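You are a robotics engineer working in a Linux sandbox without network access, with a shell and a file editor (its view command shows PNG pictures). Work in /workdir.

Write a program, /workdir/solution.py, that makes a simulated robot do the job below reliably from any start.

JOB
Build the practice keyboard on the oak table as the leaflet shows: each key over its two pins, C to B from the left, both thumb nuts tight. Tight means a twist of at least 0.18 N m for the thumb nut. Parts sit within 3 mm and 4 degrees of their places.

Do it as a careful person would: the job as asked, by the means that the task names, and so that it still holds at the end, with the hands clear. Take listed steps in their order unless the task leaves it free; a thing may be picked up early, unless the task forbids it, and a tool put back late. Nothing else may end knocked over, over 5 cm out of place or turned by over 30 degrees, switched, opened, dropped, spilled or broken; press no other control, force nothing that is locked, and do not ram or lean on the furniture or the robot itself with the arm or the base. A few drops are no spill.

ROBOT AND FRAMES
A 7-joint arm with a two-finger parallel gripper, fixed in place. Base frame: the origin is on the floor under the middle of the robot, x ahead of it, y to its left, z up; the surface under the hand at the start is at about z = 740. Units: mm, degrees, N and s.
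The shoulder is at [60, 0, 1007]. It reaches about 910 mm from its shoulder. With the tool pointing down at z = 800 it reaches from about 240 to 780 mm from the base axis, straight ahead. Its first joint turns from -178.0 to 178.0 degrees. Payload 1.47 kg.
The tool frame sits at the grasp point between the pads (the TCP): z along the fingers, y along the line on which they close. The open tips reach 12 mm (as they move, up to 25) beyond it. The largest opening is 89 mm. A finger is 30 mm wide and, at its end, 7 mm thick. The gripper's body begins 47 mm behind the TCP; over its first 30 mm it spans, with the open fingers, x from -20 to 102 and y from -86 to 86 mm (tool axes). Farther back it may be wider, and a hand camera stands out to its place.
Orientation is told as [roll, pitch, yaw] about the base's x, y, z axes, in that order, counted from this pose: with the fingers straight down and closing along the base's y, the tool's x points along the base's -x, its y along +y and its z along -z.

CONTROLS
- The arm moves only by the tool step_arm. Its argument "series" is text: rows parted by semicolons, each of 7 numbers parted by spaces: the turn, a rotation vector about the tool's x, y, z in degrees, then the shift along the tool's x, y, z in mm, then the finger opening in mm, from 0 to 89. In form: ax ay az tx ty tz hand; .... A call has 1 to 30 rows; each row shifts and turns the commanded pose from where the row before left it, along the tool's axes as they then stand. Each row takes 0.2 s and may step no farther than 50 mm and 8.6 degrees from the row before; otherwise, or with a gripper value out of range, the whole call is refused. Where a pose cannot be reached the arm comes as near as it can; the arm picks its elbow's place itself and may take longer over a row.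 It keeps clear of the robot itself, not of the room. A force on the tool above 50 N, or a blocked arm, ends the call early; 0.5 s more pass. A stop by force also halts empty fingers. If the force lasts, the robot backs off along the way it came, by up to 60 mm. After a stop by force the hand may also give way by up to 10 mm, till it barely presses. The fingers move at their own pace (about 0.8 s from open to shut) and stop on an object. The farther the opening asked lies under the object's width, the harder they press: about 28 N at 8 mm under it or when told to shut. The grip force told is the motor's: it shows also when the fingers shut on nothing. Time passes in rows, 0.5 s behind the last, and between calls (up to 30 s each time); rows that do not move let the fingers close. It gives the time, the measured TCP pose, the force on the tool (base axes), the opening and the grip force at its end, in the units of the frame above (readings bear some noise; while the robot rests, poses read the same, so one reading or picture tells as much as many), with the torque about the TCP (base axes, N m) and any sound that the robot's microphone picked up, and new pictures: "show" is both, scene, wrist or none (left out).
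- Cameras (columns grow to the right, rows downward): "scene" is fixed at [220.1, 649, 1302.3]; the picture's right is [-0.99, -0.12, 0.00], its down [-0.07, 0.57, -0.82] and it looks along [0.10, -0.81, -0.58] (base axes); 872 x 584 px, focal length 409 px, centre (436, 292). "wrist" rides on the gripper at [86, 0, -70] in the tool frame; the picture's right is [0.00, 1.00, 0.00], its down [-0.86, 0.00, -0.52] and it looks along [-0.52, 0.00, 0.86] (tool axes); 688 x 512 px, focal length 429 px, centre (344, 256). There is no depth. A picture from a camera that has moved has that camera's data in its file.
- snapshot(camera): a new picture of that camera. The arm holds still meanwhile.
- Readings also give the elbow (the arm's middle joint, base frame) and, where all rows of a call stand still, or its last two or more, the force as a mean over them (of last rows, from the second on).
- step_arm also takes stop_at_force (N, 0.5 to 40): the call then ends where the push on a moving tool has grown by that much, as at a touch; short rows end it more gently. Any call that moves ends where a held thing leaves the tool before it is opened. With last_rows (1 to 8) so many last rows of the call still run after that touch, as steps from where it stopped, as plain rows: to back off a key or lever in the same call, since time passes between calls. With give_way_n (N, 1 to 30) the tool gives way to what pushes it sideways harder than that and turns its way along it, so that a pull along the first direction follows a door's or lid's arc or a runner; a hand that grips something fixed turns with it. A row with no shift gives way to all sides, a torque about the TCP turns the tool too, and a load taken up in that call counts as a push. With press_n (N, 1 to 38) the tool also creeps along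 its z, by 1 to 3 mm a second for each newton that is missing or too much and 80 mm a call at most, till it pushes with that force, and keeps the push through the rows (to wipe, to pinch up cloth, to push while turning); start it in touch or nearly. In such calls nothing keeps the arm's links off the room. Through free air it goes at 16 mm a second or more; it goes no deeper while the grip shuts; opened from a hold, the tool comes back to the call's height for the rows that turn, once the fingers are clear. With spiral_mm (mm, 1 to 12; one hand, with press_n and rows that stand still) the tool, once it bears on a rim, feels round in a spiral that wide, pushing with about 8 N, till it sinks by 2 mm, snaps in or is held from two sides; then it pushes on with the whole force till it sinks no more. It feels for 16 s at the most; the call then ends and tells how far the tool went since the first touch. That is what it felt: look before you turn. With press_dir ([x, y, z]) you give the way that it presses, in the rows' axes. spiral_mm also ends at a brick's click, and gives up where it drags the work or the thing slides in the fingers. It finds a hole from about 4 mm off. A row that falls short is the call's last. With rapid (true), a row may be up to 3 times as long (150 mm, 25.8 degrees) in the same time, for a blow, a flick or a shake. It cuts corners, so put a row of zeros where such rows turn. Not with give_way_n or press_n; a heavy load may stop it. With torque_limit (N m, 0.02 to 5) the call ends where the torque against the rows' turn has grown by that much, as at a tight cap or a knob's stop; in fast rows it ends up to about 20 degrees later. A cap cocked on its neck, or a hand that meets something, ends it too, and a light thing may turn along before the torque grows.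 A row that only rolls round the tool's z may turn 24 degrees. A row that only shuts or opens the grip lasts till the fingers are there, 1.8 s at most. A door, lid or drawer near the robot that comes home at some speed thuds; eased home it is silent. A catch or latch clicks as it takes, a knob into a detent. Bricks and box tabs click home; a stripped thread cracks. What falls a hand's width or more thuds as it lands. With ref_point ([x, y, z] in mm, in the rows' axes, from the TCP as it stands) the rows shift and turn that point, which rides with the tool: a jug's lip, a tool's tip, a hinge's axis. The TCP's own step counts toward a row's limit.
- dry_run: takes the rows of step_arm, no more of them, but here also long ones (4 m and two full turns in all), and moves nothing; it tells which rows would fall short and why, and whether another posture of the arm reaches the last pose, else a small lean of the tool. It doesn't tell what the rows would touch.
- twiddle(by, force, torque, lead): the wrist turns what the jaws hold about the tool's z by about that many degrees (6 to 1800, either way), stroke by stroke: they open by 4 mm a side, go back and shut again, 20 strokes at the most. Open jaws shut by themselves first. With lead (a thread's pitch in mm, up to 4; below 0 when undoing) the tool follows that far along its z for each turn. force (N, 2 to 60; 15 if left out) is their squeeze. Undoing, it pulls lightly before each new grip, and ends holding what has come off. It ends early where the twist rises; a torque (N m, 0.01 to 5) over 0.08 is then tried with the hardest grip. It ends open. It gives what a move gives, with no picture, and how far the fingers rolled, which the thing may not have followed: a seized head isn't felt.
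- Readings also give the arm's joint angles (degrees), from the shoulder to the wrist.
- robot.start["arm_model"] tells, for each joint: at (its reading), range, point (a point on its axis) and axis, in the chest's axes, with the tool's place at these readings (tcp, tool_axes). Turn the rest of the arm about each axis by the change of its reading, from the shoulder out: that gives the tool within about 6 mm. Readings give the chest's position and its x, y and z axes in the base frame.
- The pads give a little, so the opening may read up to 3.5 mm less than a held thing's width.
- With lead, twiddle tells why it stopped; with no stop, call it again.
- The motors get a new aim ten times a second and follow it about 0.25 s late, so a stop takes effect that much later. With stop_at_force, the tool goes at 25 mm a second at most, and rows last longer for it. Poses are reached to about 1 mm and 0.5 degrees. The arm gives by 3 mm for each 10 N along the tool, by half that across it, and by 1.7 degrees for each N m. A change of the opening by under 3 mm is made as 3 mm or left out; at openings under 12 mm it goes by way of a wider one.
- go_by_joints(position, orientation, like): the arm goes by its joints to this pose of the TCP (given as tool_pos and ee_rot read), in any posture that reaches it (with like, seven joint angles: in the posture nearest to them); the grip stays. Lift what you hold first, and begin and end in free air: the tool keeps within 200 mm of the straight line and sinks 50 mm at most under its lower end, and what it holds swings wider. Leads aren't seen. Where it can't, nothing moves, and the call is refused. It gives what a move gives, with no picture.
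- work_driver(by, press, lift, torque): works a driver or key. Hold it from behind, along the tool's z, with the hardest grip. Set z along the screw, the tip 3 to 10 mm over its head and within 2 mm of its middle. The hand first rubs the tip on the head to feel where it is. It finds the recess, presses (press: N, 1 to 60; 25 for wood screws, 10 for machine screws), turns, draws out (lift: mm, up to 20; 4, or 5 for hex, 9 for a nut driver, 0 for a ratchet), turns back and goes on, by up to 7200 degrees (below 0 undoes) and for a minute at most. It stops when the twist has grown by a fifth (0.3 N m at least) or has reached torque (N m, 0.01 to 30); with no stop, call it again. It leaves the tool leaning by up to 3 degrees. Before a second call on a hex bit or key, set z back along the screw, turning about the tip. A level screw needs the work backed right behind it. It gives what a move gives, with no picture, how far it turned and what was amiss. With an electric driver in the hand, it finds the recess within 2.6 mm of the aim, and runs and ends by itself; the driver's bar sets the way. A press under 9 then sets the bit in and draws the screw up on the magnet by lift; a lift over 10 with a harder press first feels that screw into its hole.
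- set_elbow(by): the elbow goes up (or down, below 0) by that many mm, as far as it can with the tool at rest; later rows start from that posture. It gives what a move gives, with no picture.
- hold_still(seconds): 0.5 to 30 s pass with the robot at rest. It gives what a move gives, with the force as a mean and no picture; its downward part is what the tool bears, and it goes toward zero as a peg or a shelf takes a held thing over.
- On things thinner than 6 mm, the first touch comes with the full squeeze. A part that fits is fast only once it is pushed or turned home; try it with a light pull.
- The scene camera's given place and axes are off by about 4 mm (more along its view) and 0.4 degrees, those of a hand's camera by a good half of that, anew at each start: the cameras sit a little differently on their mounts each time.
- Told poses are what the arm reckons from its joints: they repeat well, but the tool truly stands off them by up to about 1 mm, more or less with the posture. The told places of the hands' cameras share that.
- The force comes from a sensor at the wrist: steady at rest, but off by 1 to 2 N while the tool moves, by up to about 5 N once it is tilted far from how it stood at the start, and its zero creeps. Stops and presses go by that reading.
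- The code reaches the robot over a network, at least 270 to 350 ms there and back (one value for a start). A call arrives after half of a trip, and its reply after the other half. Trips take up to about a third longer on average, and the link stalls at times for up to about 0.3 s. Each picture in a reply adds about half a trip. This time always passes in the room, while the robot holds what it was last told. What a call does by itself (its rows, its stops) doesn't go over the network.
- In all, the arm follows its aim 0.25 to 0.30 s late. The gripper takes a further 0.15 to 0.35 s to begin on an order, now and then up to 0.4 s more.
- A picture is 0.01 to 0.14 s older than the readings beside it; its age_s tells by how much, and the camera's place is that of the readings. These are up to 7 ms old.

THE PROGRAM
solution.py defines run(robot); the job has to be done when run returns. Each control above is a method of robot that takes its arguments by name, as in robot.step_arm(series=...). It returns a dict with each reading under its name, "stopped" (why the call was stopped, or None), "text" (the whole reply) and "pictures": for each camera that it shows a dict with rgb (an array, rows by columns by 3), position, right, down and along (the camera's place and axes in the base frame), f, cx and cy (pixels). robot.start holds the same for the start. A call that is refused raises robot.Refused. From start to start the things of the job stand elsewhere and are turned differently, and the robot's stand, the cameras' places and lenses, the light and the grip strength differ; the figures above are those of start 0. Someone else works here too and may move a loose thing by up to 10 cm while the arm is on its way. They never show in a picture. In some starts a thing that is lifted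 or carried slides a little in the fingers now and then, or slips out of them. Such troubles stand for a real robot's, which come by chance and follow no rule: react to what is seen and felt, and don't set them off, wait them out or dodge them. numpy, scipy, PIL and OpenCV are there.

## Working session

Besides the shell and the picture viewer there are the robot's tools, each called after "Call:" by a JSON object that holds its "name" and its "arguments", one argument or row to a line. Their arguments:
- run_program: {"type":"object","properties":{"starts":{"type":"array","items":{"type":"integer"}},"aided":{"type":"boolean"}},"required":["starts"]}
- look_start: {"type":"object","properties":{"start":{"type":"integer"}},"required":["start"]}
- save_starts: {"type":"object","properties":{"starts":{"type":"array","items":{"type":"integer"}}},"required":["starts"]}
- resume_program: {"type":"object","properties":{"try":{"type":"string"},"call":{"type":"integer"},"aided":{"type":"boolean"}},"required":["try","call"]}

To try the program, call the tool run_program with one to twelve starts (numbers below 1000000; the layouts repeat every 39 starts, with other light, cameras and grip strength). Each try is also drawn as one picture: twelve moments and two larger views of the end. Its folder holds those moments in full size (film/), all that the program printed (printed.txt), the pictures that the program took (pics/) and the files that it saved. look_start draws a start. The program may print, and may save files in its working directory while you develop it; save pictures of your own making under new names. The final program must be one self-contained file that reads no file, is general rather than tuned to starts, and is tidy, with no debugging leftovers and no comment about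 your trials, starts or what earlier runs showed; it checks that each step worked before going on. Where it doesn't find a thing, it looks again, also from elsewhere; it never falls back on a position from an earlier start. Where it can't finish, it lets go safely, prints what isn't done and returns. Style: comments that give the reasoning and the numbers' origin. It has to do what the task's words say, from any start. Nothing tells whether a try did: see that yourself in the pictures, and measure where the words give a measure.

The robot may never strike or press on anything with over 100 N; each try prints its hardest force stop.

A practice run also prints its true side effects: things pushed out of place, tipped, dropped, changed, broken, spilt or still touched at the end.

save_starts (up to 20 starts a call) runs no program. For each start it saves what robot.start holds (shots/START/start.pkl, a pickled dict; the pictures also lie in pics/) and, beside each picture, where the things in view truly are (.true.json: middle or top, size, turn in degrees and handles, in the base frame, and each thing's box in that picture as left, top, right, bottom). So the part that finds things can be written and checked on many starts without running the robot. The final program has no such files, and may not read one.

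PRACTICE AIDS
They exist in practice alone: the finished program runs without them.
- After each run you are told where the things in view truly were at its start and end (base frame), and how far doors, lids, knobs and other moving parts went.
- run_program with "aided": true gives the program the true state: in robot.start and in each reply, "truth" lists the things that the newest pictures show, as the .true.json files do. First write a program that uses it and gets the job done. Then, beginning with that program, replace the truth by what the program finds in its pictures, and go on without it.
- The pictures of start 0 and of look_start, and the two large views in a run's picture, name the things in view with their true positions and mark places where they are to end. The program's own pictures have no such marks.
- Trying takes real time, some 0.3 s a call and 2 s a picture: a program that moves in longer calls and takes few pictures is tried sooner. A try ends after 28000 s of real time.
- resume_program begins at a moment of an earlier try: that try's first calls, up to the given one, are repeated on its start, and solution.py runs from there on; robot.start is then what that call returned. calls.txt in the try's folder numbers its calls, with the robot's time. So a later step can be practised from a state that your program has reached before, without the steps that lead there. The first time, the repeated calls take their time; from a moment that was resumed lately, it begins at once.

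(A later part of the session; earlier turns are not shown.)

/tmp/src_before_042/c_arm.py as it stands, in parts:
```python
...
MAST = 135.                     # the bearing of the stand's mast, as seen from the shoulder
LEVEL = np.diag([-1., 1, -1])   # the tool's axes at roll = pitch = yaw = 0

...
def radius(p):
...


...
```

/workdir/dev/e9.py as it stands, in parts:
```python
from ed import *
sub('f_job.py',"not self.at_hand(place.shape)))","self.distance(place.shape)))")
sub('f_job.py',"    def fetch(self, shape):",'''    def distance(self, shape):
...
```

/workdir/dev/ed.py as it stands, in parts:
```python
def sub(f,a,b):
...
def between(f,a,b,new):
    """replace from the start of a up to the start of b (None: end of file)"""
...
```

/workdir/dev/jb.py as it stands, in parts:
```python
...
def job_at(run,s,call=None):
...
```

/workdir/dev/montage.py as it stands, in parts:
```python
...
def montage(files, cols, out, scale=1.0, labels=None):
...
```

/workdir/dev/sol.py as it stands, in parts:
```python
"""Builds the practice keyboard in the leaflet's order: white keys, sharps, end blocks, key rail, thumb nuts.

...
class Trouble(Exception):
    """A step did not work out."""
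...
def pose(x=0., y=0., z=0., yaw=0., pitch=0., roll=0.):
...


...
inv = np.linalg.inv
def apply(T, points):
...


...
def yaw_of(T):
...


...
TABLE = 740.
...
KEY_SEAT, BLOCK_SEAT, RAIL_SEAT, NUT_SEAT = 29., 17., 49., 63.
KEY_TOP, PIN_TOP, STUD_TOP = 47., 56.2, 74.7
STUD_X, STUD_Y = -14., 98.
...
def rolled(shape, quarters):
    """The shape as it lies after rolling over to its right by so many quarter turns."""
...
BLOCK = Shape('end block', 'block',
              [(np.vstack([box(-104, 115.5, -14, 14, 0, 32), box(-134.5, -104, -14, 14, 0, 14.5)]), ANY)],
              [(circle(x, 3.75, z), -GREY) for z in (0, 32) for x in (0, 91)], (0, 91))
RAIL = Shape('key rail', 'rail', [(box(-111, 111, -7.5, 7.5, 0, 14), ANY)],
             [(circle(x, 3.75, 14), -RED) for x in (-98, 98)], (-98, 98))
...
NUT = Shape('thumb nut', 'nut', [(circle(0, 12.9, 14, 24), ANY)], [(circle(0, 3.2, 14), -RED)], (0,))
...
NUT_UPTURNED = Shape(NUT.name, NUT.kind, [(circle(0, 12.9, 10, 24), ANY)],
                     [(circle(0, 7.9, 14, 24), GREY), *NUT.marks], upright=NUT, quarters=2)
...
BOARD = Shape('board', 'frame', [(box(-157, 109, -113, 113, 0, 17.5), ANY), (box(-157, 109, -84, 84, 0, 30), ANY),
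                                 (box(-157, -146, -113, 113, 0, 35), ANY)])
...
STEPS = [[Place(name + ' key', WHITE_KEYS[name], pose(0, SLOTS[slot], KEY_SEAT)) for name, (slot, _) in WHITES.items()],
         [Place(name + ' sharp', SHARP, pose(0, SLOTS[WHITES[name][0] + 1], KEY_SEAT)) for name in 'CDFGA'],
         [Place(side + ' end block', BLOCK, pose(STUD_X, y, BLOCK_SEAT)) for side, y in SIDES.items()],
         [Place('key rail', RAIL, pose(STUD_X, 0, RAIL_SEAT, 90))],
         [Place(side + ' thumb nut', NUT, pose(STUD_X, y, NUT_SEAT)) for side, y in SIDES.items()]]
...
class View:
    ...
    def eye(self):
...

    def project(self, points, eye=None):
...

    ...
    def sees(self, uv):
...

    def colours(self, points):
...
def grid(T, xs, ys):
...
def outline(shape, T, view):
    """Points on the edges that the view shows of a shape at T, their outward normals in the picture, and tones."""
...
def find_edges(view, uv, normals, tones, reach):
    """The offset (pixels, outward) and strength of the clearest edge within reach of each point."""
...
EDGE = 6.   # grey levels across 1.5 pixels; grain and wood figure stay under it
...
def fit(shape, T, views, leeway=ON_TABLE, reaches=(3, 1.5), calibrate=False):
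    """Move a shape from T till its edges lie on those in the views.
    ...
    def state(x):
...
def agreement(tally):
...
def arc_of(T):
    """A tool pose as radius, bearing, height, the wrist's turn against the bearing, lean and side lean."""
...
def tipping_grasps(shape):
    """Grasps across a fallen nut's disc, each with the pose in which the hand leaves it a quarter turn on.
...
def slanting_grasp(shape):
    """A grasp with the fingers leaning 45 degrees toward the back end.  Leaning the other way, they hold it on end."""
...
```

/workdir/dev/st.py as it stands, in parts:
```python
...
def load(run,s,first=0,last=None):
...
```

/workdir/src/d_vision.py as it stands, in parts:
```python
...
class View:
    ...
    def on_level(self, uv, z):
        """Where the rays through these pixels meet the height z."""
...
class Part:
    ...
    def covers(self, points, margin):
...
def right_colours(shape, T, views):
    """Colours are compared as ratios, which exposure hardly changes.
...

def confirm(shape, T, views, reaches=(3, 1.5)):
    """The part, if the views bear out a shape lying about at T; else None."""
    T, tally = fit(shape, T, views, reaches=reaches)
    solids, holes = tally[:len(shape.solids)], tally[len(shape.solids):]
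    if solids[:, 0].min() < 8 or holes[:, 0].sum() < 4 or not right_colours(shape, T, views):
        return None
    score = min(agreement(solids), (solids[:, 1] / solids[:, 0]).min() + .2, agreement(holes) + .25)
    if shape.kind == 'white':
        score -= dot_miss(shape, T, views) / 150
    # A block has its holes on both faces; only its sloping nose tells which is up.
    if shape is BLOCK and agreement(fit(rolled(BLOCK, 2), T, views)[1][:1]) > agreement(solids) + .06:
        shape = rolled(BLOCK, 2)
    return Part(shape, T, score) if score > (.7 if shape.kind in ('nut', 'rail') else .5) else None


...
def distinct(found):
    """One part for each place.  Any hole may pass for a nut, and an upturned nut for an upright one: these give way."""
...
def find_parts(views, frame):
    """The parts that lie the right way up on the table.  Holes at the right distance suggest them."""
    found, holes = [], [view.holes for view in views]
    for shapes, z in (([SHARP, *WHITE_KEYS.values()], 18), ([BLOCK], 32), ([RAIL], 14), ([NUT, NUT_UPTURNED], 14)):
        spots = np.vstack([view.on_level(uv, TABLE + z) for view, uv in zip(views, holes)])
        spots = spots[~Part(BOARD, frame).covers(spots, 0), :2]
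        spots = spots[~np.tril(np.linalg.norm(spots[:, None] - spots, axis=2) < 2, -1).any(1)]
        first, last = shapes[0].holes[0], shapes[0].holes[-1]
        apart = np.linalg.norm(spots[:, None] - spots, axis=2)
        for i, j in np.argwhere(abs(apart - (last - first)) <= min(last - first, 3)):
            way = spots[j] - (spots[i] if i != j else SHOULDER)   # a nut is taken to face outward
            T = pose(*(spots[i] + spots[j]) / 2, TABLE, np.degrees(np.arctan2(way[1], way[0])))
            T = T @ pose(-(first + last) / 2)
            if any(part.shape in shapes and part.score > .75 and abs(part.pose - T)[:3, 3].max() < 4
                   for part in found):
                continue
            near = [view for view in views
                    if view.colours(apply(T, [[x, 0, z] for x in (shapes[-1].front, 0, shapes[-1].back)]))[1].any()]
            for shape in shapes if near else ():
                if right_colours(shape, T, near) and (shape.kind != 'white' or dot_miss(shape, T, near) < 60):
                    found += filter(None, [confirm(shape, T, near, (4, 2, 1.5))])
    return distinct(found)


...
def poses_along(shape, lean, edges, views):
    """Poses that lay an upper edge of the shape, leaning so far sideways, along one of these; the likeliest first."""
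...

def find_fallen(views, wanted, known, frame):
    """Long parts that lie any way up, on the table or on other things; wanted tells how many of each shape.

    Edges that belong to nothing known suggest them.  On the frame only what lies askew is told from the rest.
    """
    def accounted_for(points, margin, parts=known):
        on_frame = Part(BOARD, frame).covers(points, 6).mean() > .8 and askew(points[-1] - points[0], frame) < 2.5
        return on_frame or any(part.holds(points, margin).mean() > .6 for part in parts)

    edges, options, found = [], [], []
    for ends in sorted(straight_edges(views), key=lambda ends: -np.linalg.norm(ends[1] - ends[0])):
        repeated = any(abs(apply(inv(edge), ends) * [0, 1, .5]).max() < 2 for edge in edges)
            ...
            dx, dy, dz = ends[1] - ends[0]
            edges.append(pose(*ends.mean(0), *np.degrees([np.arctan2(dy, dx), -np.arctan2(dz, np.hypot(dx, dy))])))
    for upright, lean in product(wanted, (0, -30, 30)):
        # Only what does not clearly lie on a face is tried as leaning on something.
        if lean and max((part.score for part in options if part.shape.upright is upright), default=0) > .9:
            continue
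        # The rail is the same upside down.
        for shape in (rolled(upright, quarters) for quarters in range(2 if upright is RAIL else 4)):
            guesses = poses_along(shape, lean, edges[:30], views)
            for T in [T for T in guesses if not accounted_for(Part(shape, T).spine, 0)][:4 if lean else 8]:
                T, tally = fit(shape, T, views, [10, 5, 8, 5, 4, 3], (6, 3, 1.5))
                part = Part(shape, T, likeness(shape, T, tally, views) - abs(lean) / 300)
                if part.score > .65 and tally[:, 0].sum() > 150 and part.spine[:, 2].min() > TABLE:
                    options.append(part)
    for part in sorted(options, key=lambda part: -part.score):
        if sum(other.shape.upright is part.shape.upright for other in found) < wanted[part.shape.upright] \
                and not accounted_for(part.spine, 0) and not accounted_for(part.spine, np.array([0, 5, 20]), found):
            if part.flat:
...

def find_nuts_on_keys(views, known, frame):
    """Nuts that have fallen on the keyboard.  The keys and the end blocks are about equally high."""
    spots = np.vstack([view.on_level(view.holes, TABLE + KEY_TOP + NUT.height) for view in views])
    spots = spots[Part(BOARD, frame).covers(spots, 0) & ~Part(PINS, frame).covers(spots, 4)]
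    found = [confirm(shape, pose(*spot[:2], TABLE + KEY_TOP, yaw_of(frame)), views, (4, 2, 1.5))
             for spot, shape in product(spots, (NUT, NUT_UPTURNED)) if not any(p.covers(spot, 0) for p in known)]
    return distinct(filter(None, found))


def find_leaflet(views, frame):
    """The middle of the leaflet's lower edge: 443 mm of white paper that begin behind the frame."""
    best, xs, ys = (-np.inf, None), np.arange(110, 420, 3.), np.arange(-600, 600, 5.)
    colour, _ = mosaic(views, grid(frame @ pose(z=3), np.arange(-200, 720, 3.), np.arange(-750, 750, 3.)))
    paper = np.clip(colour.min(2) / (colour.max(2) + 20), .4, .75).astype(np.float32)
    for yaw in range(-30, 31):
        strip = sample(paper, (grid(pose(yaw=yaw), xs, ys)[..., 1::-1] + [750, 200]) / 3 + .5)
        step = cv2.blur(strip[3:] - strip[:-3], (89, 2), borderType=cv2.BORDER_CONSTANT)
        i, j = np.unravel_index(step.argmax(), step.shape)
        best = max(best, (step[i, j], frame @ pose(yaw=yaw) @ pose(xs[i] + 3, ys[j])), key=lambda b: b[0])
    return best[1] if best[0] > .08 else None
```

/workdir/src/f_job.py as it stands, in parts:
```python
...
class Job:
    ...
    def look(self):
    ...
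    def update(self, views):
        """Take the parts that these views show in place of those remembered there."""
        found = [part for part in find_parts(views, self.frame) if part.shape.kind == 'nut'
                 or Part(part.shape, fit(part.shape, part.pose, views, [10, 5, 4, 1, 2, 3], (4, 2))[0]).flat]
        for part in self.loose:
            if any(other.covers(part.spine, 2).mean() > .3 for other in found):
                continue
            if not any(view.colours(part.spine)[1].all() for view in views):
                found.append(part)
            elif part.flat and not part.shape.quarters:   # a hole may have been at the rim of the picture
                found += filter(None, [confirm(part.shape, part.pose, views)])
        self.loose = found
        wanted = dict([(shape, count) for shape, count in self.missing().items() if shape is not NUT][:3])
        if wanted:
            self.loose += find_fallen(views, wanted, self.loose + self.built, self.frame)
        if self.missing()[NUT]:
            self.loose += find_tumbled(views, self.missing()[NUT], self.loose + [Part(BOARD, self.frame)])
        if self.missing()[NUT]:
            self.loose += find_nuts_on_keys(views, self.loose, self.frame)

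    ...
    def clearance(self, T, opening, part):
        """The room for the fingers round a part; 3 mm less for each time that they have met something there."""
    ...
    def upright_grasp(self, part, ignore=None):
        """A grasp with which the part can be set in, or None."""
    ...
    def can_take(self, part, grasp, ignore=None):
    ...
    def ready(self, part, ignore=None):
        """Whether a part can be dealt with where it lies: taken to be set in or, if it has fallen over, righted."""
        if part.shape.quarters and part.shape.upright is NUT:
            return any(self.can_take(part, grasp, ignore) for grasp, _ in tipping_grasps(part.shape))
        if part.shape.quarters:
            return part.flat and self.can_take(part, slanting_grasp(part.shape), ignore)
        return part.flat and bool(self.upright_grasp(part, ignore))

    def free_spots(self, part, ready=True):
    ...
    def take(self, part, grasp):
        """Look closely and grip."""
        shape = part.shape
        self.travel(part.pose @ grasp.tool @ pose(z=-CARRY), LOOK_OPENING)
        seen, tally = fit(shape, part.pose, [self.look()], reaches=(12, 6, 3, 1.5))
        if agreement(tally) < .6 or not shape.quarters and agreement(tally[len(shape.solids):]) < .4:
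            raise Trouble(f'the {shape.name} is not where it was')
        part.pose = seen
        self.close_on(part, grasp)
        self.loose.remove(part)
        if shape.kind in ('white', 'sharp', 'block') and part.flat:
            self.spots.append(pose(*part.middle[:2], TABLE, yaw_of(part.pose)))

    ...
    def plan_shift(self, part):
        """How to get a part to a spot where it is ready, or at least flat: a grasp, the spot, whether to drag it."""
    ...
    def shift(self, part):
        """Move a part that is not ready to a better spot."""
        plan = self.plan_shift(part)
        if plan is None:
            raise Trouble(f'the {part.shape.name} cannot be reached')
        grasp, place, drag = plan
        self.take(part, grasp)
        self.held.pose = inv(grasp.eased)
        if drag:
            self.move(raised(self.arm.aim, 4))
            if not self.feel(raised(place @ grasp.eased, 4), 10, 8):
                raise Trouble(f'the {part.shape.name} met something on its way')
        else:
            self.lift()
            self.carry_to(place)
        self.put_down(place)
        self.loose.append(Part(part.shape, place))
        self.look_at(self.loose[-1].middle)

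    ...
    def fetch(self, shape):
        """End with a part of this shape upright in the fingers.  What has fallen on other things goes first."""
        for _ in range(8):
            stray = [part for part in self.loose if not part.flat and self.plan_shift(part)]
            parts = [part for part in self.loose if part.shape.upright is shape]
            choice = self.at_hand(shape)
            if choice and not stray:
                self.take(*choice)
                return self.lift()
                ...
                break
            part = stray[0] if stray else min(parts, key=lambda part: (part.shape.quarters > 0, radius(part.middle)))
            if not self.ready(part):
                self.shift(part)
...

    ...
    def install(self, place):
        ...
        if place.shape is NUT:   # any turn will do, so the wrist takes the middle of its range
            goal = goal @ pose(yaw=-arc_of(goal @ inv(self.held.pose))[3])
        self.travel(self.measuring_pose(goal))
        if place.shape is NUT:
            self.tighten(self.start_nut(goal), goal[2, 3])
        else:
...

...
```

View /workdir/view/a.png

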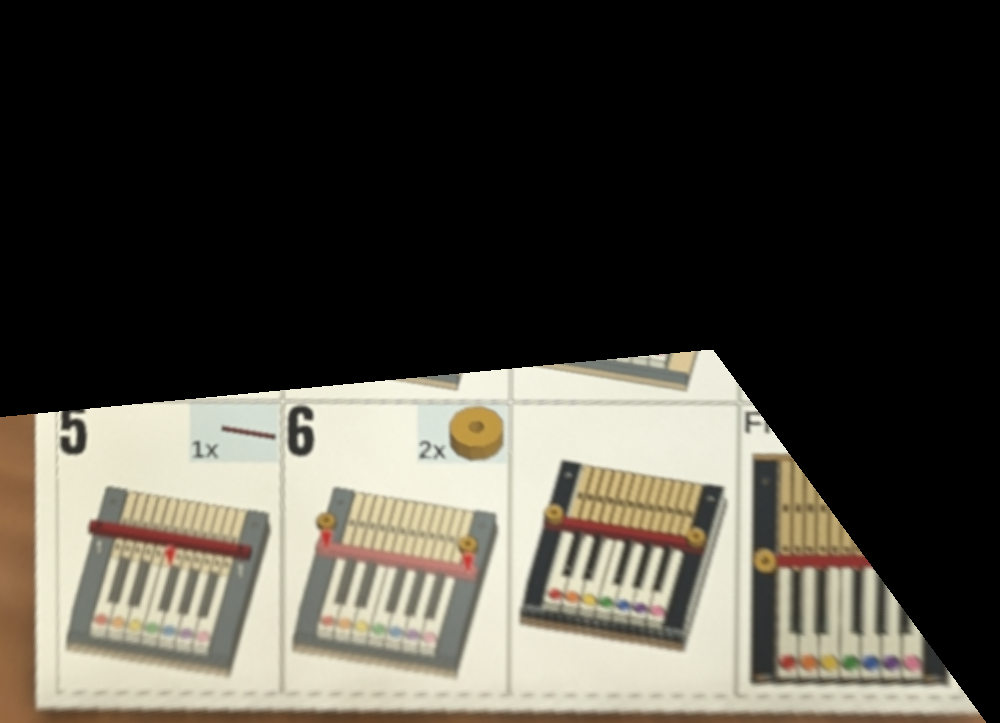

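View /workdir/runs/043_start105/film.png

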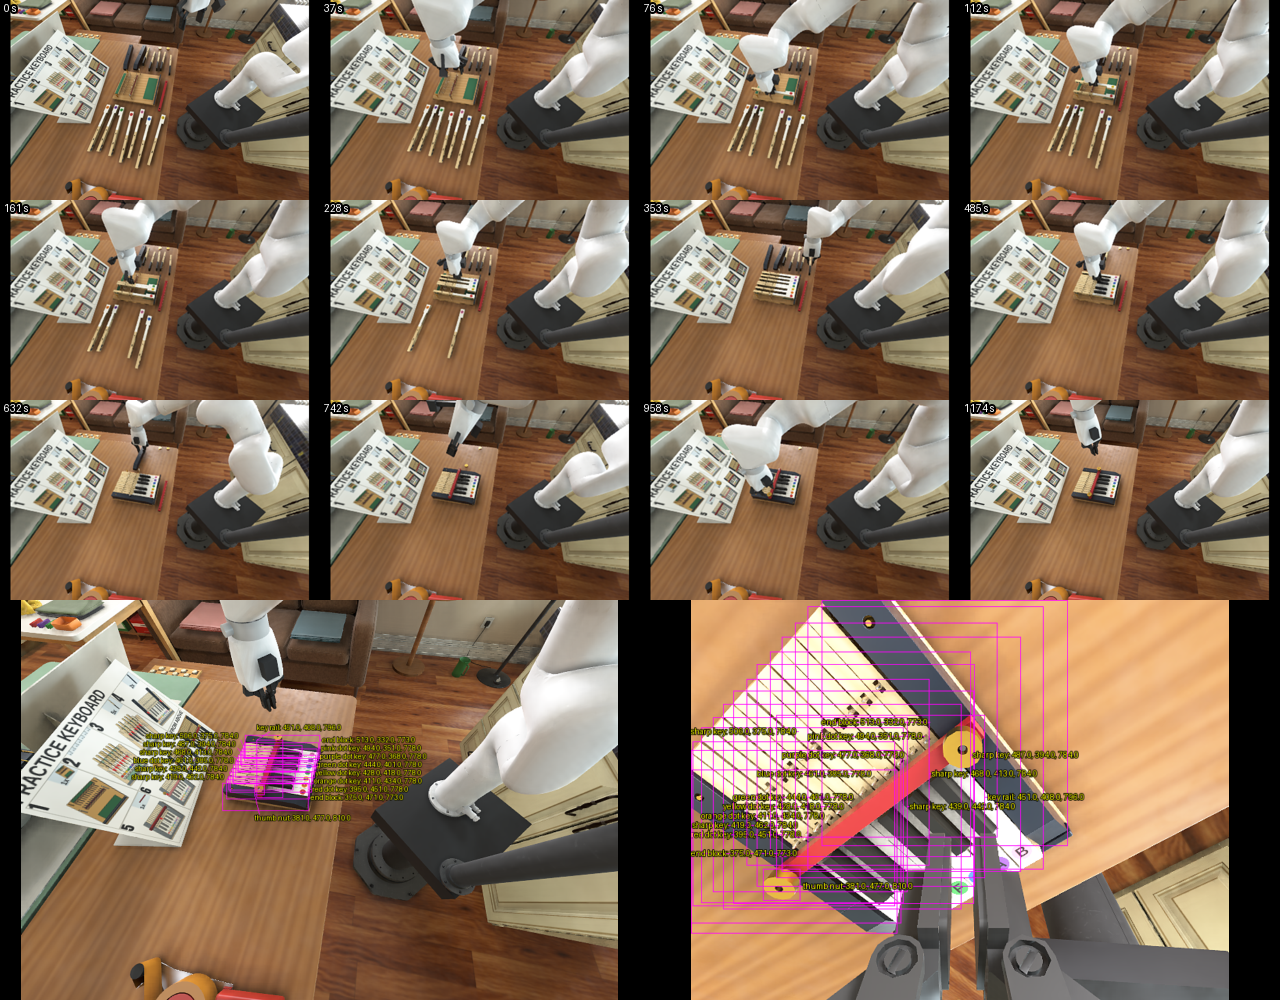

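```bash
cd /workdir/dev; export PYTHONPATH=.:$PYTHONPATH; cat > /tmp/a.py <<'E'
from jb import *
out=[]
for run,s in((43,105),(43,104),(41,34)):
  S,V=load(run,s,0,18);j=job_at(run,s);p=[p for p in j.loose if p.shape is RAIL][0]
  for side in(-1,1):
    T=p.pose@pose(0,side*7.5,7,roll=-90*side)
    sc=[]
    for v in V:
      e=apply(inv(T),v.eye[:3,3]);c,seen=v.colours(grid(T,np.arange(-120,120,.25),np.arange(-14,14,.25)).transpose(1,0,2))
      sc.append((e[2]/np.linalg.norm(e)**2*seen.mean()**3,c))
    sc.sort(key=lambda b:-b[0]);out.append(np.ascontiguousarray(sc[0][1].astype(np.uint8)[...,::-1]));print(s,side,round(sc[0][0]*1e3,2))
montage(out,1,'/workdir/view/a.png')
E
python /tmp/a.py
```

```text
105 -1 2.19
105 1 0.31
104 -1 0.0
104 1 1.4
34 -1 -0.0
34 1 1.31
```

View /workdir/view/a.png

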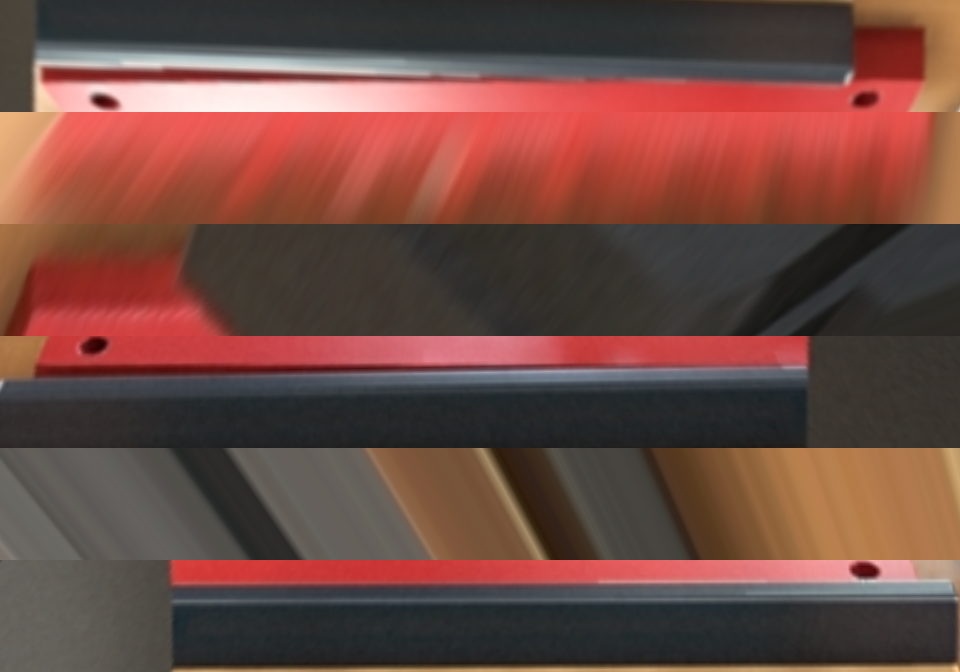

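```bash
cd /workdir/dev; export PYTHONPATH=.:$PYTHONPATH; cat > /tmp/a.py <<'E'
from jb import *
out=[]
for run,s,a,b in((42,48,120,160),(42,90,112,150),(41,31,140,180)):
  S,V=load(run,s,a,b);P=S['frame']@pose(STUD_X,0,RAIL_SEAT,90)
  for side in(-1,1):
    T=P@pose(0,side*7.5,7,roll=-90*side)
    sc=[]
    for v in V:
      e=apply(inv(T),v.eye[:3,3]);c,seen=v.colours(grid(T,np.arange(-120,120,.25),np.arange(-14,14,.25)).transpose(1,0,2))
      sc.append((e[2]/np.linalg.norm(e)**2*seen.mean()**3,c))
    sc.sort(key=lambda b:-b[0]);out.append(np.ascontiguousarray(sc[0][1].astype(np.uint8)[...,::-1]));print(s,side,round(sc[0][0]*1e3,2))
montage(out,1,'/workdir/view/a.png')
E
python /tmp/a.py
```

```text
48 -1 1.0
48 1 0.99
90 -1 1.92
90 1 0.97
31 -1 1.06
31 1 0.83
```

View /workdir/view/a.png

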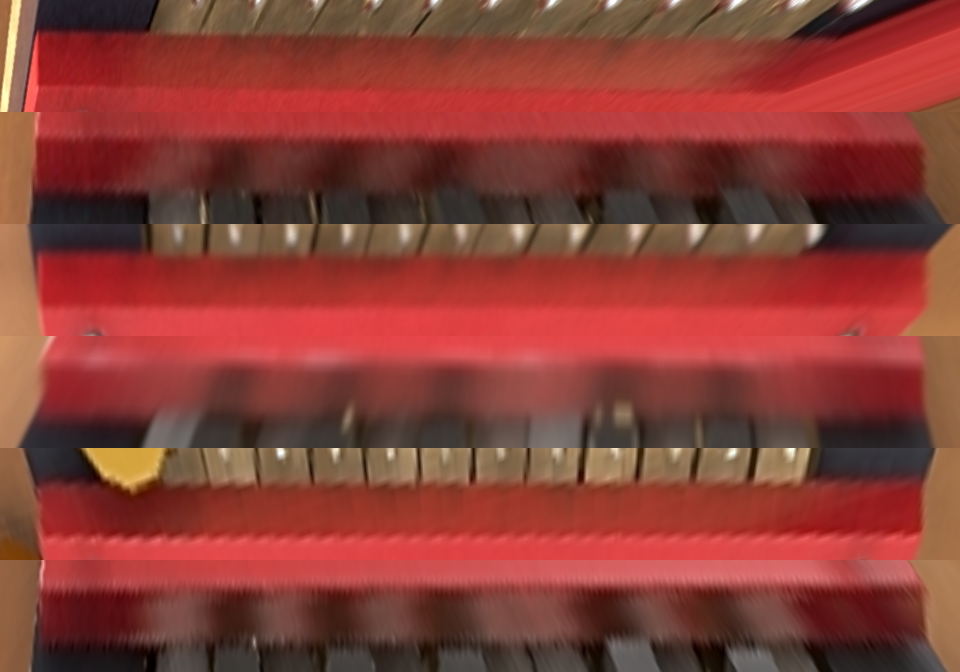

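```bash
cd /workdir/dev; export PYTHONPATH=.:$PYTHONPATH; cat > /tmp/a.py <<'E'
from jb import *
import os,sys
def nose(shape,T,views):
    hits=[]
    for v in views:
        p,n,t,o=outline(shape,T,v);k=p[:,0]<-108
        if k.any():
            off,st=find_edges(v,v.project(apply(T,p[k])),n[k],t[k],2)
            hits+=list((st>EDGE)&(abs(off)<1.2))
    return (sum(hits)+1)/(len(hits)+2),len(hits)
def rep(tag,T,V):
    o=[]
    for sh in(BLOCK,rolled(BLOCK,2)):
        R,t=fit(sh,T,V);o.append((agreement(t[:1]),*nose(sh,R,V)))
    print(tag,' | '.join('%.2f nose %.2f n%d'%x for x in o),'diff %.2f'%(o[1][1]-o[0][1]))
S,V=load(43,48,88,93);j=job_at(43,48,508);p=[p for p in j.loose if p.shape.upright is BLOCK][0]
rep('UPT',p.pose,V[:4]);rep('UPT take',p.pose,V[4:])
for k in range(4):rep('UPT single',p.pose,V[k:k+1])
for run,s in [(43,x) for x in(48,95,114,101,102,103,104,105)]+[(42,x) for x in(31,34,60,40,46,90,92)]:
    S,V=load(run,s,0,11);j=job_at(run,s)
    for p in j.loose:
        if p.shape.upright is BLOCK: rep(s,p.pose,V)
    S,V=load(run,s,40,125)
    for v in V:
        for n,T in v.fits:
            if n=='end block' and v.label=='take' and T[2,3]<745: rep('   take',T,[v])
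E
python /tmp/a.py
```

```text
UPT 0.64 nose 0.34 n78 | 0.68 nose 0.66 n71 diff 0.32
UPT take 0.82 nose 0.21 n26 | 0.91 nose 0.64 n23 diff 0.43
UPT single 0.44 nose 0.68 n20 | 0.53 nose 0.59 n15 diff -0.09
UPT single 0.79 nose 0.25 n18 | 0.96 nose 0.76 n15 diff 0.51
UPT single 0.77 nose 0.50 n18 | 0.95 nose 0.80 n18 diff 0.30
UPT single 0.58 nose 0.74 n21 | 0.61 nose 0.87 n21 diff 0.13
48 0.94 nose 0.95 n39 | 0.81 nose 0.33 n38 diff -0.63
48 0.76 nose 0.87 n45 | 0.67 nose 0.44 n41 diff -0.43
   take 0.89 nose 0.68 n26 | 0.84 nose 0.25 n22 diff -0.43
   take 0.95 nose 0.96 n26 | 0.82 nose 0.12 n23 diff -0.84
   take 0.97 nose 0.84 n29 | 0.85 nose 0.21 n27 diff -0.63
   take 0.87 nose 0.68 n26 | 0.82 nose 0.32 n23 diff -0.36
   take 0.81 nose 0.21 n26 | 0.91 nose 0.62 n22 diff 0.41
95 0.99 nose 0.98 n51 | 0.88 nose 0.62 n43 diff -0.36
95 0.86 nose 0.77 n28 | 0.87 nose 0.67 n22 diff -0.10
114 0.80 nose 0.86 n42 | 0.70 nose 0.39 n47 diff -0.48
114 0.59 nose 0.62 n22 | 0.54 nose 0.50 n20 diff -0.12
101 0.99 nose 0.97 n36 | 0.96 nose 0.81 n35 diff -0.16
101 0.93 nose 0.85 n37 | 0.85 nose 0.35 n35 diff -0.49
102 0.91 nose 0.93 n42 | 0.80 nose 0.54 n48 diff -0.39
102 0.66 nose 0.80 n81 | 0.53 nose 0.34 n78 diff -0.46
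   take 0.90 nose 0.68 n26 | 0.84 nose 0.20 n23 diff -0.48
   take 0.90 nose 0.71 n26 | 0.81 nose 0.15 n24 diff -0.56
103 0.91 nose 0.87 n81 | 0.74 nose 0.31 n75 diff -0.56
103 0.92 nose 0.98 n46 | 0.76 nose 0.30 n44 diff -0.67
   take 1.00 nose 0.96 n26 | 0.86 nose 0.08 n23 diff -0.88
   take 0.94 nose 0.89 n26 | 0.86 nose 0.29 n22 diff -0.60
   take 0.43 nose 0.18 n9 | 0.45 nose 0.50 n6 diff 0.32
104 0.90 nose 0.83 n80 | 0.77 nose 0.31 n81 diff -0.52
104 0.88 nose 0.87 n51 | 0.76 nose 0.39 n44 diff -0.48
   take 0.90 nose 0.93 n26 | 0.83 nose 0.44 n23 diff -0.49
   take 0.88 nose 0.82 n26 | 0.78 nose 0.12 n24 diff -0.71
105 0.99 nose 0.95 n37 | 0.96 nose 0.76 n32 diff -0.18
105 0.77 nose 0.89 n43 | 0.71 nose 0.61 n47 diff -0.28
   take 0.94 nose 0.96 n26 | 0.85 nose 0.24 n23 diff -0.72
   take 0.99 nose 0.95 n35 | 0.85 nose 0.41 n35 diff -0.54
   take 0.95 nose 0.96 n26 | 0.83 nose 0.08 n22 diff -0.88
31 0.98 nose 0.97 n30 | 0.84 nose 0.19 n34 diff -0.77
31 0.96 nose 0.95 n83 | 0.84 nose 0.58 n83 diff -0.38
   take 0.93 nose 0.96 n26 | 0.82 nose 0.16 n23 diff -0.80
   take 0.95 nose 0.96 n26 | 0.82 nose 0.15 n24 diff -0.81
   take 0.53 nose 0.50 n4 | 0.54 nose 0.67 n1 diff 0.17
   take 0.95 nose 0.96 n26 | 0.83 nose 0.12 n23 diff -0.84
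34 0.91 nose 0.97 n30 | 0.75 nose 0.34 n33 diff -0.63
34 0.90 nose 0.88 n75 | 0.71 nose 0.23 n77 diff -0.66
   take 0.91 nose 0.96 n26 | 0.82 nose 0.25 n22 diff -0.71
   take 0.89 nose 0.93 n26 | 0.78 nose 0.12 n23 diff -0.81
60 1.00 nose 0.98 n41 | 0.87 nose 0.42 n41 diff -0.56
60 0.91 nose 0.89 n74 | 0.72 nose 0.27 n75 diff -0.62
40 0.94 nose 0.96 n79 | 0.82 nose 0.33 n76 diff -0.63
40 0.92 nose 0.62 n19 | 0.90 nose 0.46 n22 diff -0.16
46 0.99 nose 0.97 n31 | 0.84 nose 0.38 n35 diff -0.59
46 0.88 nose 0.98 n39 | 0.81 nose 0.63 n33 diff -0.35
   take 0.92 nose 0.96 n26 | 0.80 nose 0.16 n23 diff -0.80
   take 1.00 nose 0.97 n29 | 0.83 nose 0.11 n26 diff -0.86
   take 0.90 nose 0.96 n26 | 0.80 nose 0.24 n23 diff -0.72
90 0.92 nose 0.82 n66 | 0.76 nose 0.19 n56 diff -0.63
90 0.98 nose 0.96 n26 | 0.85 nose 0.24 n23 diff -0.72
   take 0.91 nose 0.93 n26 | 0.81 nose 0.12 n23 diff -0.81
   take 0.94 nose 0.96 n26 | 0.80 nose 0.08 n22 diff -0.88
92 0.90 nose 0.79 n36 | 0.82 nose 0.37 n36 diff -0.42
92 0.90 nose 0.88 n40 | 0.76 nose 0.29 n39 diff -0.59
```

```bash
cd /workdir/dev; export PYTHONPATH=.:$PYTHONPATH; cat > /tmp/e.py <<'E'
from ed import *
sub('d_vision.py','''def confirm(shape, T, views, reaches=(3, 1.5)):''','''def upside_down(T, views):
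    """Whether a block lies on its top.  Its holes go right through, so only the outline of its sloping nose tells."""
    shares = []
    for shape in (BLOCK, rolled(BLOCK, 2)):
        hits, fitted = [], fit(shape, T, views)[0]
        for view in views:
            points, normals, tones, _ = outline(shape, fitted, view)
            if (points[:, 0] < -108).any():
                offset, strength = find_edges(view, view.project(apply(fitted, points)), normals, tones, 2)
                hits += list(((strength > EDGE) & (abs(offset) < 1.2))[points[:, 0] < -108])
        shares.append((sum(hits) + 2) / (len(hits) + 4))
    return shares[1] > shares[0] + .1


def confirm(shape, T, views, reaches=(3, 1.5)):''')
sub('d_vision.py','''    # A block has its holes on both faces; only its sloping nose tells which is up.
    if shape is BLOCK and agreement(fit(rolled(BLOCK, 2), T, views)[1][:1]) > agreement(solids) + .06:
''','''    if shape is BLOCK and upside_down(T, views):
''')
sub('f_job.py','''        seen, tally = fit(shape, part.pose, [self.look()], reaches=(12, 6, 3, 1.5))
        if agreement(tally) < .6 or not shape.quarters and agreement(tally[len(shape.solids):]) < .4:
            raise Trouble(f'the {shape.name} is not where it was')
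''','''        views = [self.look()]
        seen, tally = fit(shape, part.pose, views, reaches=(12, 6, 3, 1.5))
        if agreement(tally) < .6 or not shape.quarters and agreement(tally[len(shape.solids):]) < .4:
            raise Trouble(f'the {shape.name} is not where it was')
        if shape is BLOCK and part.flat and upside_down(seen, views):
            raise Trouble(f'the {shape.name} lies upside down')
''')
sub('f_job.py','''            goal = goal @ pose(yaw=-arc_of(goal @ inv(self.held.pose))[3])
''','''            goal = goal @ pose(yaw=-arc_of(goal @ inv(self.held.pose))[3])
        if place.shape is RAIL and (self.arm.at @ self.held.pose)[:3, 0] @ goal[:3, 0] < 0:   # its ends are alike
            goal = goal @ pose(yaw=180)
''')
E
python /tmp/e.py; python mk.py x9.py trace.py; cd ../runs; for s in 95 114 102; do echo "--- $s"; grep -n "DROP\|TROUBLE\|==\|tumbled.*(\|fallen\|fit.*take" 043_start$s/trace.txt | grep -v "no way there" | cut -c1-200 | tail -16; done
```

```text
--- 95
1264:   fit thumb nut take<fetch<install (-81.42 -274.22 0.24 | -25.38 -0.00 0.00) moved [ 0.43 -0.3  -0.  ] [ 0.   -0.    0.18] [[48, 48], [24, 24]]
1270:   !! TROUBLE stopped in row 3: the held thing left the tool; the commanded pose is now the measured one move<lift<fetch
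1302:== left thumb nut at call 1117
1306:   fit thumb nut take<fetch<install (-81.55 -273.72 0.24 | -25.61 -0.00 0.00) moved [0.26 0.01 0.  ] [-0.    0.   -0.07] [[48, 48], [24, 24]]
1313:   DROP 9/11
1315:   !! TROUBLE injected install<build
1349:== right thumb nut at call 1156
1353:   fit thumb nut take<fetch<install (-11.61 -163.94 0.24 | -13.64 -0.00 0.00) moved [ 0.46 -0.36  0.  ] [0.   0.   0.11] [[48, 48], [24, 24]]
1360:   DROP 4/5
1362:   !! TROUBLE injected install<build
1396:== right thumb nut at call 1195
1397:   !! TROUBLE the thumb nut cannot be reached shift<fetch<install
1430:== left thumb nut at call 1224
1431:   !! TROUBLE the thumb nut cannot be reached shift<fetch<install
1464:== left thumb nut at call 1253
1465:   !! TROUBLE the thumb nut cannot be reached shift<fetch<install
--- 114
804:   fallen ['A key'] views [201, 202, 203, 204, 205, 206, 207, 208, 209] A key q1 (24.33 15.65 50.42 | 16.82 2.35 -9.47) 0.88 RAISED
805:== D key at call 672
809:   fit A key take<shift<fetch (24.28 16.42 50.29 | 17.23 2.42 -9.45) moved [ 0.17  0.77 -0.  ] [ 0.   -0.    0.42] [[115, 44], [45, 22], [24, 21], [0, 0]]
810:   !! TROUBLE the A key is not where it was take<shift<fetch
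823:   fallen ['A key'] views [211, 212, 213, 214] A key q1 (25.49 13.90 48.78 | 16.93 1.61 -20.17) 0.98 RAISED
843:   fallen ['A key'] views [215, 216, 217, 218, 219, 220, 221, 222, 223]
844:== D key at call 704
849:   fit D key take<fetch<install (17.12 305.78 0.90 | 87.96 -0.00 -0.00) moved [ 0.18 -0.2   0.  ] [ 0.   -0.   -0.09] [[102, 102], [63, 60], [14, 14], [20, 20]]
871:== E key at call 727
875:   fit E key take<fetch<install (-142.16 253.41 0.90 | -87.51 -0.00 0.00) moved [-0.44  0.48 -0.  ] [-0.  -0.  -0.2] [[102, 102], [56, 56], [14, 14], [20, 20]]
921:   !! TROUBLE the arm has fallen short move<come_over<set_in
939:   fallen ['A key'] views [233, 234, 235, 236] A key q1 (32.67 16.10 49.44 | 17.00 2.23 -18.86) 0.97 RAISED
960:   fallen ['A key'] views [237, 238, 239, 240, 241, 242, 243, 244, 245] A key q3 (32.10 15.01 47.60 | 16.60 1.53 -20.21) 0.94 RAISED
961:== E key at call 804
966:   fit A key take<shift<fetch (32.85 14.39 47.88 | 17.21 1.76 -20.19) moved [ 0.53 -0.87  0.  ] [0.   0.   0.65] [[114, 59], [43, 20], [24, 24], [0, 0]]
967:   !! TROUBLE the A key is not where it was take<shift<fetch
--- 102
703:   fit thumb nut take<fetch<install (-64.34 -298.68 -0.24 | -29.90 0.00 -0.00) moved [0.07 0.11 0.  ] [ 0.   -0.    0.05] [[48, 48], [24, 24]]
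710:   DROP 1/7
712:   !! TROUBLE injected install<build
750:== left thumb nut at call 634
754:   fit thumb nut take<tip_over<fetch (-81.27 -271.72 -0.24 | -28.03 0.00 -0.00) moved [-0.26  0.39  0.  ] [-0.  -0.  -0.1] [[48, 48], [48, 24], [24, 24]]
787:   tumbled views [133, 134, 135, 136] (-83.15 -276.89 -0.24 | 90.14 -0.00 0.00) 0.68
791:   fit thumb nut take<tip_over<fetch (-83.37 -276.11 -0.24 | 90.83 -0.00 0.00) moved [0.78 0.21 0.  ] [0.   0.   0.69] [[40, 39], [0, 0]]
827:   fit thumb nut take<fetch<install (-83.30 -273.84 -0.24 | -28.80 0.00 -0.00) moved [-0.16  0.07  0.  ] [ 0.   0.  -0.5] [[48, 43], [24, 24]]
856:== right thumb nut at call 726
857:   !! TROUBLE no thumb nut lies ready fetch<install<build
893:== right thumb nut at call 756
894:   !! TROUBLE no thumb nut lies ready fetch<install<build
934:== right thumb nut at call 788
935:   !! TROUBLE no thumb nut lies ready fetch<install<build
974:== right thumb nut at call 819
975:   !! TROUBLE no thumb nut lies ready fetch<install<build
```

```bash
cd /workdir/dev; export PYTHONPATH=.:$PYTHONPATH; cat > /tmp/a.py <<'E'
from st import *
out=[]
def crops(run,s,a,b,P,n,m=4):
  S,V=load(run,s,a,b);F=S['frame'];ims=[]
  P=apply(F,P) if P[2]<200 else np.array(P,float);print(s,apply(inv(F),P))
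  for k,v in enumerate(V):
    uv=v.project(P[None])[0]
    if v.sees(uv[None])[0] and 40<uv[0]<650 and 40<uv[1]<470:
      im=cv2.resize(cv2.getRectSubPix(v.image.astype(np.uint8),(n,n),tuple(map(float,uv)))[...,::-1],(330,330),interpolation=cv2.INTER_CUBIC)
      cv2.putText(im,'%d:%d %s'%(s,a+k,v.label),(3,18),0,.6,(255,0,0),2);ims.append(im)
  out.extend((ims+ims[-1:]*4)[:m])
crops(43,95,-26,None,(608,364,747),170) if 0 else None
S=pickle.load(open('/workdir/runs/043_start95/state.pkl','rb'));n=len(S['views']);print([(a,apply(inv(S['frame']),T[:3,3]).round()) for a,T in S['loose']])
crops(43,95,n-26,n,(608,364,747),170)
crops(43,114,210,215,(10,12,60),400)
S=pickle.load(open('/workdir/runs/043_start102/state.pkl','rb'));n=len(S['views'])
crops(43,102,n-26,n,(526,35,797),90)
montage(out,4,'/workdir/view/a.png')
E
python /tmp/a.py
```

```text
[('thumb nut', array([  16., -142.,    0.])), ('thumb nut', array([-168., 1148.,    0.]))]
95 [  16.51667426 -143.77593179    7.23697034]
114 [10. 12. 60.]
102 [  4.56759392 -34.73380082  56.75708424]
```

View /workdir/view/a.png

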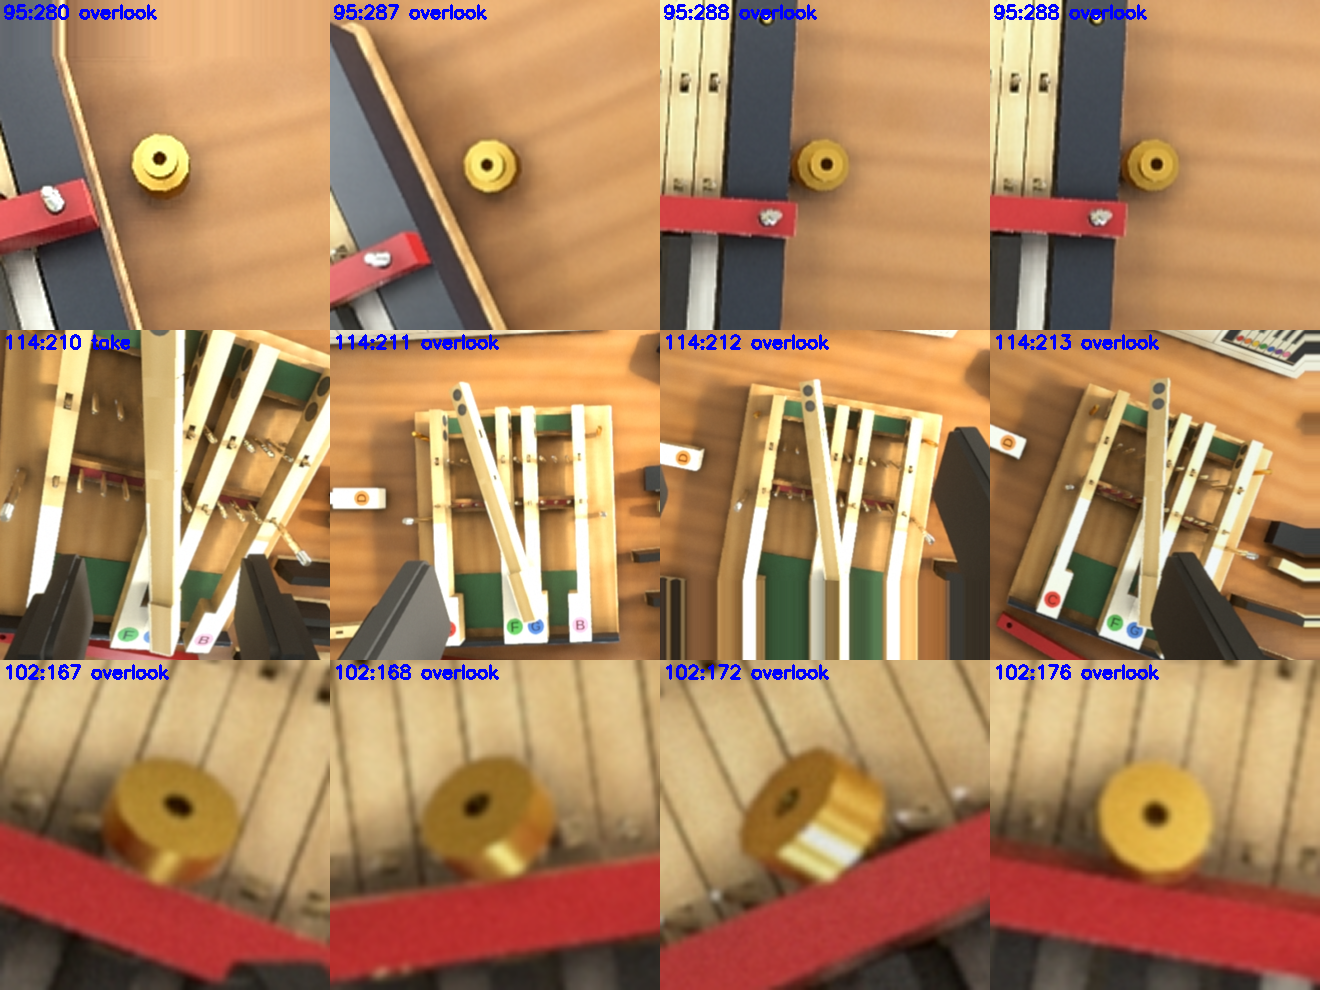

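```bash
cd /workdir/dev; export PYTHONPATH=.:$PYTHONPATH; cat > /tmp/e.py <<'E'
from ed import *
between('d_vision.py','def find_nuts_on_keys','def find_leaflet','''def find_nuts_on_keys(views, known, frame):
    """Nuts that have fallen on the keyboard, where they may lie aslant on the pins."""
    found = []
    for view, shape in product(views, (NUT, NUT_UPTURNED)):
        spots = view.on_level(view.holes, TABLE + KEY_TOP + 2 + NUT.height)
        for spot in spots[Part(BOARD, frame).covers(spots, 0)]:
            T = pose(*spot[:2], TABLE + KEY_TOP + 2, yaw_of(frame))
            if right_colours(shape, T, [view]):
                T = fit(shape, T, views, [10, 10, 4, 10, 10, 1e-3], (10, 6, 3, 2))[0]
                found += filter(None, [confirm(shape, T, views)])
    known = known + [Part(NUT, frame @ place.pose) for place in STEPS[-1]]
    return [nut for nut in distinct(found) if not any(part.covers(nut.middle, 0) for part in known)]


''')
sub('d_vision.py','''        spots = spots[~Part(BOARD, frame).covers(spots, 0), :2]
''','''        spots = spots[~Part(BOARD, frame).covers(spots, 0) & (radius(spots.T) < REACH), :2]
''')
sub('c_arm.py','''LEVEL = np''','''REACH = 980.                    # nothing farther from the shoulder can be one of the parts
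LEVEL = np''')
sub('d_vision.py','''def find_fallen(views, wanted, known, frame):
    """Long parts that lie any way up, on the table or on other things; wanted tells how many of each shape.

    Edges that belong to nothing known suggest them.  On''','''def find_fallen(views, wanted, known, frame, before):
    """Long parts that lie any way up, on the table or on other things; wanted tells how many of each shape.

    Edges that belong to nothing known suggest them, and so do the parts as they lay before.
    On''')
sub('d_vision.py','''            guesses = poses_along(shape, lean, edges[:30], views)
''','''            guesses = [part.pose for part in before if part.shape is shape and not lean] \\
                + poses_along(shape, lean, edges[:30], views)
''')
sub('f_job.py','''        self.loose = found
''','''        before, self.loose = self.loose, found
''')
sub('f_job.py','self.loose + self.built, self.frame)','self.loose + self.built, self.frame, before)')
sub('f_job.py','''        if agreement(tally) < .6 or not shape.quarters and agreement(tally[len(shape.solids):]) < .4:
''','''        # On the keyboard a part's edges stand out less than on the table.
        if agreement(tally) < (.6 if part.flat else .4) \\
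                or not shape.quarters and agreement(tally[len(shape.solids):]) < .4:
''')
sub('f_job.py','''            part = stray[0] if stray else min(parts, key=lambda part: (part.shape.quarters > 0, radius(part.middle)))
''','''            parts.sort(key=lambda part: (part.shape.quarters > 0, radius(part.middle)))
            part = next((part for part in stray + parts if self.ready(part) or self.plan_shift(part)), None)
            if part is None:
                raise Trouble(f'the {shape.name} cannot be reached')
''')
sub('f_job.py','''        plan = self.plan_shift(part)
        if plan is None:
            raise Trouble(f'the {part.shape.name} cannot be reached')
        grasp, place, drag = plan
''','''        grasp, place, drag = self.plan_shift(part)
''')
sub('f_job.py','''        if part.shape.quarters and part.shape.upright is NUT:
            return any(self.can_take(part, grasp, ignore) for grasp, _ in tipping_grasps(part.shape))
        if part.shape.quarters:
            return part.flat and self.can_take(part, slanting_grasp(part.shape), ignore)
        return part.flat and bool(self.upright_grasp(part, ignore))
''','''        if not part.flat:
            return False
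        if not part.shape.quarters:
            return bool(self.upright_grasp(part, ignore))
        if part.shape.upright is NUT:
            return any(self.can_take(part, grasp, ignore) for grasp, _ in tipping_grasps(part.shape))
        return self.can_take(part, slanting_grasp(part.shape), ignore)
''')
E
python /tmp/e.py; python mk.py x9.py trace.py; cat > /tmp/b.py <<'E'
from jb import *
import time
def rel(T,F):
    T=inv(F)@T;return '(%.1f %.1f %.1f | %.1f %.1f %.1f)'%(*T[:3,3],*Rotation.from_matrix(T[:3,:3]).as_euler('ZYX',degrees=True))
n=len(pickle.load(open('/workdir/runs/043_start95/state.pkl','rb'))['views'])
for run,s,c,R in((43,102,756,((147,151),(151,160),(160,164),(164,173),(173,177))),(43,95,1253,((n-26,n-22),(n-22,n-13),(n-13,n-9),(n-9,n))),(42,48,764,((124,128),(128,137),(139,143),(143,152))),(42,90,993,((120,124),(225,229),(229,238))),(41,31,891,((148,152),(163,167)))):
 for a,b in R:
  S,V=load(run,s,a,b);j=job_at(run,s,c);F=j.frame;t=time.time();j.loose=[]
  P=find_nuts_on_keys(V,[],F);j.loose+=P
  print(s,a,'%.0fs'%(time.time()-t),[(p.shape.quarters,rel(p.pose,F),round(p.score,2)) for p in P])
  for p in P:
    t=time.time();pl=j.plan_shift(p);print('   plan %.0fs'%(time.time()-t),pl and (rel(p.pose@pl[0].tool@np.diag([1,-1,-1,1]),F),pl[0].side,pl[2],j.clearance(p.pose@pl[0].tool,pl[0].opening,p)))
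E
python /tmp/b.py
```

```text
102 147 1s []
102 151 3s []
102 160 1s []
102 164 3s [(0, '(0.1 -36.5 52.8 | -4.7 38.0 -13.6)', np.float64(0.9))]
   plan 4s ('(11.4 -39.7 82.9 | 45.9 20.4 18.9)', 0, False, np.float64(1.0964643905214189))
102 173 1s [(0, '(8.6 -35.4 49.3 | 0.1 -1.6 -7.0)', np.float64(1.0))]
   plan 4s ('(15.4 -33.5 81.4 | 165.2 3.4 6.3)', 0, False, np.float64(1.4622865070445386))
95 269 0s []
95 273 4s []
95 282 0s []
95 286 2s []
48 124 2s [(2, '(29.5 -44.0 47.4 | -0.0 -0.7 0.1)', np.float64(0.83))]
   plan 3s ('(25.2 -44.0 73.7 | -0.0 -0.7 0.1)', 0, False, np.float64(1.579002745620528))
48 128 2s [(2, '(29.8 -44.3 47.4 | 0.0 -1.6 -2.0)', np.float64(0.94))]
   plan 2s ('(25.0 -43.4 75.2 | 0.0 -1.6 -2.0)', 0, False, np.float64(2.0774881507817327))
48 139 2s [(2, '(29.0 -43.8 47.7 | -0.0 -0.4 0.6)', np.float64(0.82))]
   plan 2s ('(24.8 -44.0 74.0 | -0.0 -0.4 0.6)', 0, False, np.float64(1.7733442276830829))
48 143 2s [(2, '(30.6 -44.9 52.3 | -0.0 -1.2 1.7)', np.float64(0.88))]
   plan 2s ('(26.0 -45.7 78.6 | -0.0 -1.2 1.7)', 0, False, np.float64(2.445940912670949))
90 120 1s [(2, '(33.7 -37.8 49.9 | -0.0 -4.2 0.4)', np.float64(0.79)), (0, '(28.4 -67.0 50.0 | 0.0 -2.3 -2.2)', np.float64(1.0))]
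   plan 3s None
   plan 5s ('(27.2 -69.8 82.0 | 90.0 2.2 -2.3)', 0, False, np.float64(1.0669056666090881))
90 225 2s [(2, '(32.7 -38.3 46.6 | 0.0 -0.4 -0.4)', np.float64(0.85))]
   plan 2s ('(24.5 -38.1 74.4 | 0.0 -0.4 -0.4)', 0, False, np.float64(2.227743756634027))
90 229 3s [(2, '(33.0 -38.2 47.4 | -0.0 -1.9 1.1)', np.float64(0.88))]
   plan 2s ('(24.0 -38.8 75.0 | -0.0 -1.9 1.1)', 0, False, np.float64(2.106086083003561))
31 148 1s [(0, '(11.8 -84.6 50.0 | -0.0 0.9 -0.3)', np.float64(1.0))]
   plan 4s ('(16.1 -85.5 76.3 | -15.0 0.8 -0.6)', 0, False, np.float64(1.5034291447259989))
31 163 2s [(0, '(12.1 -84.6 50.1 | -0.0 -0.1 0.2)', np.float64(0.98))]
   plan 4s ('(15.9 -85.8 76.5 | -15.0 -0.1 0.2)', 0, False, np.float64(1.765235653308423))
```

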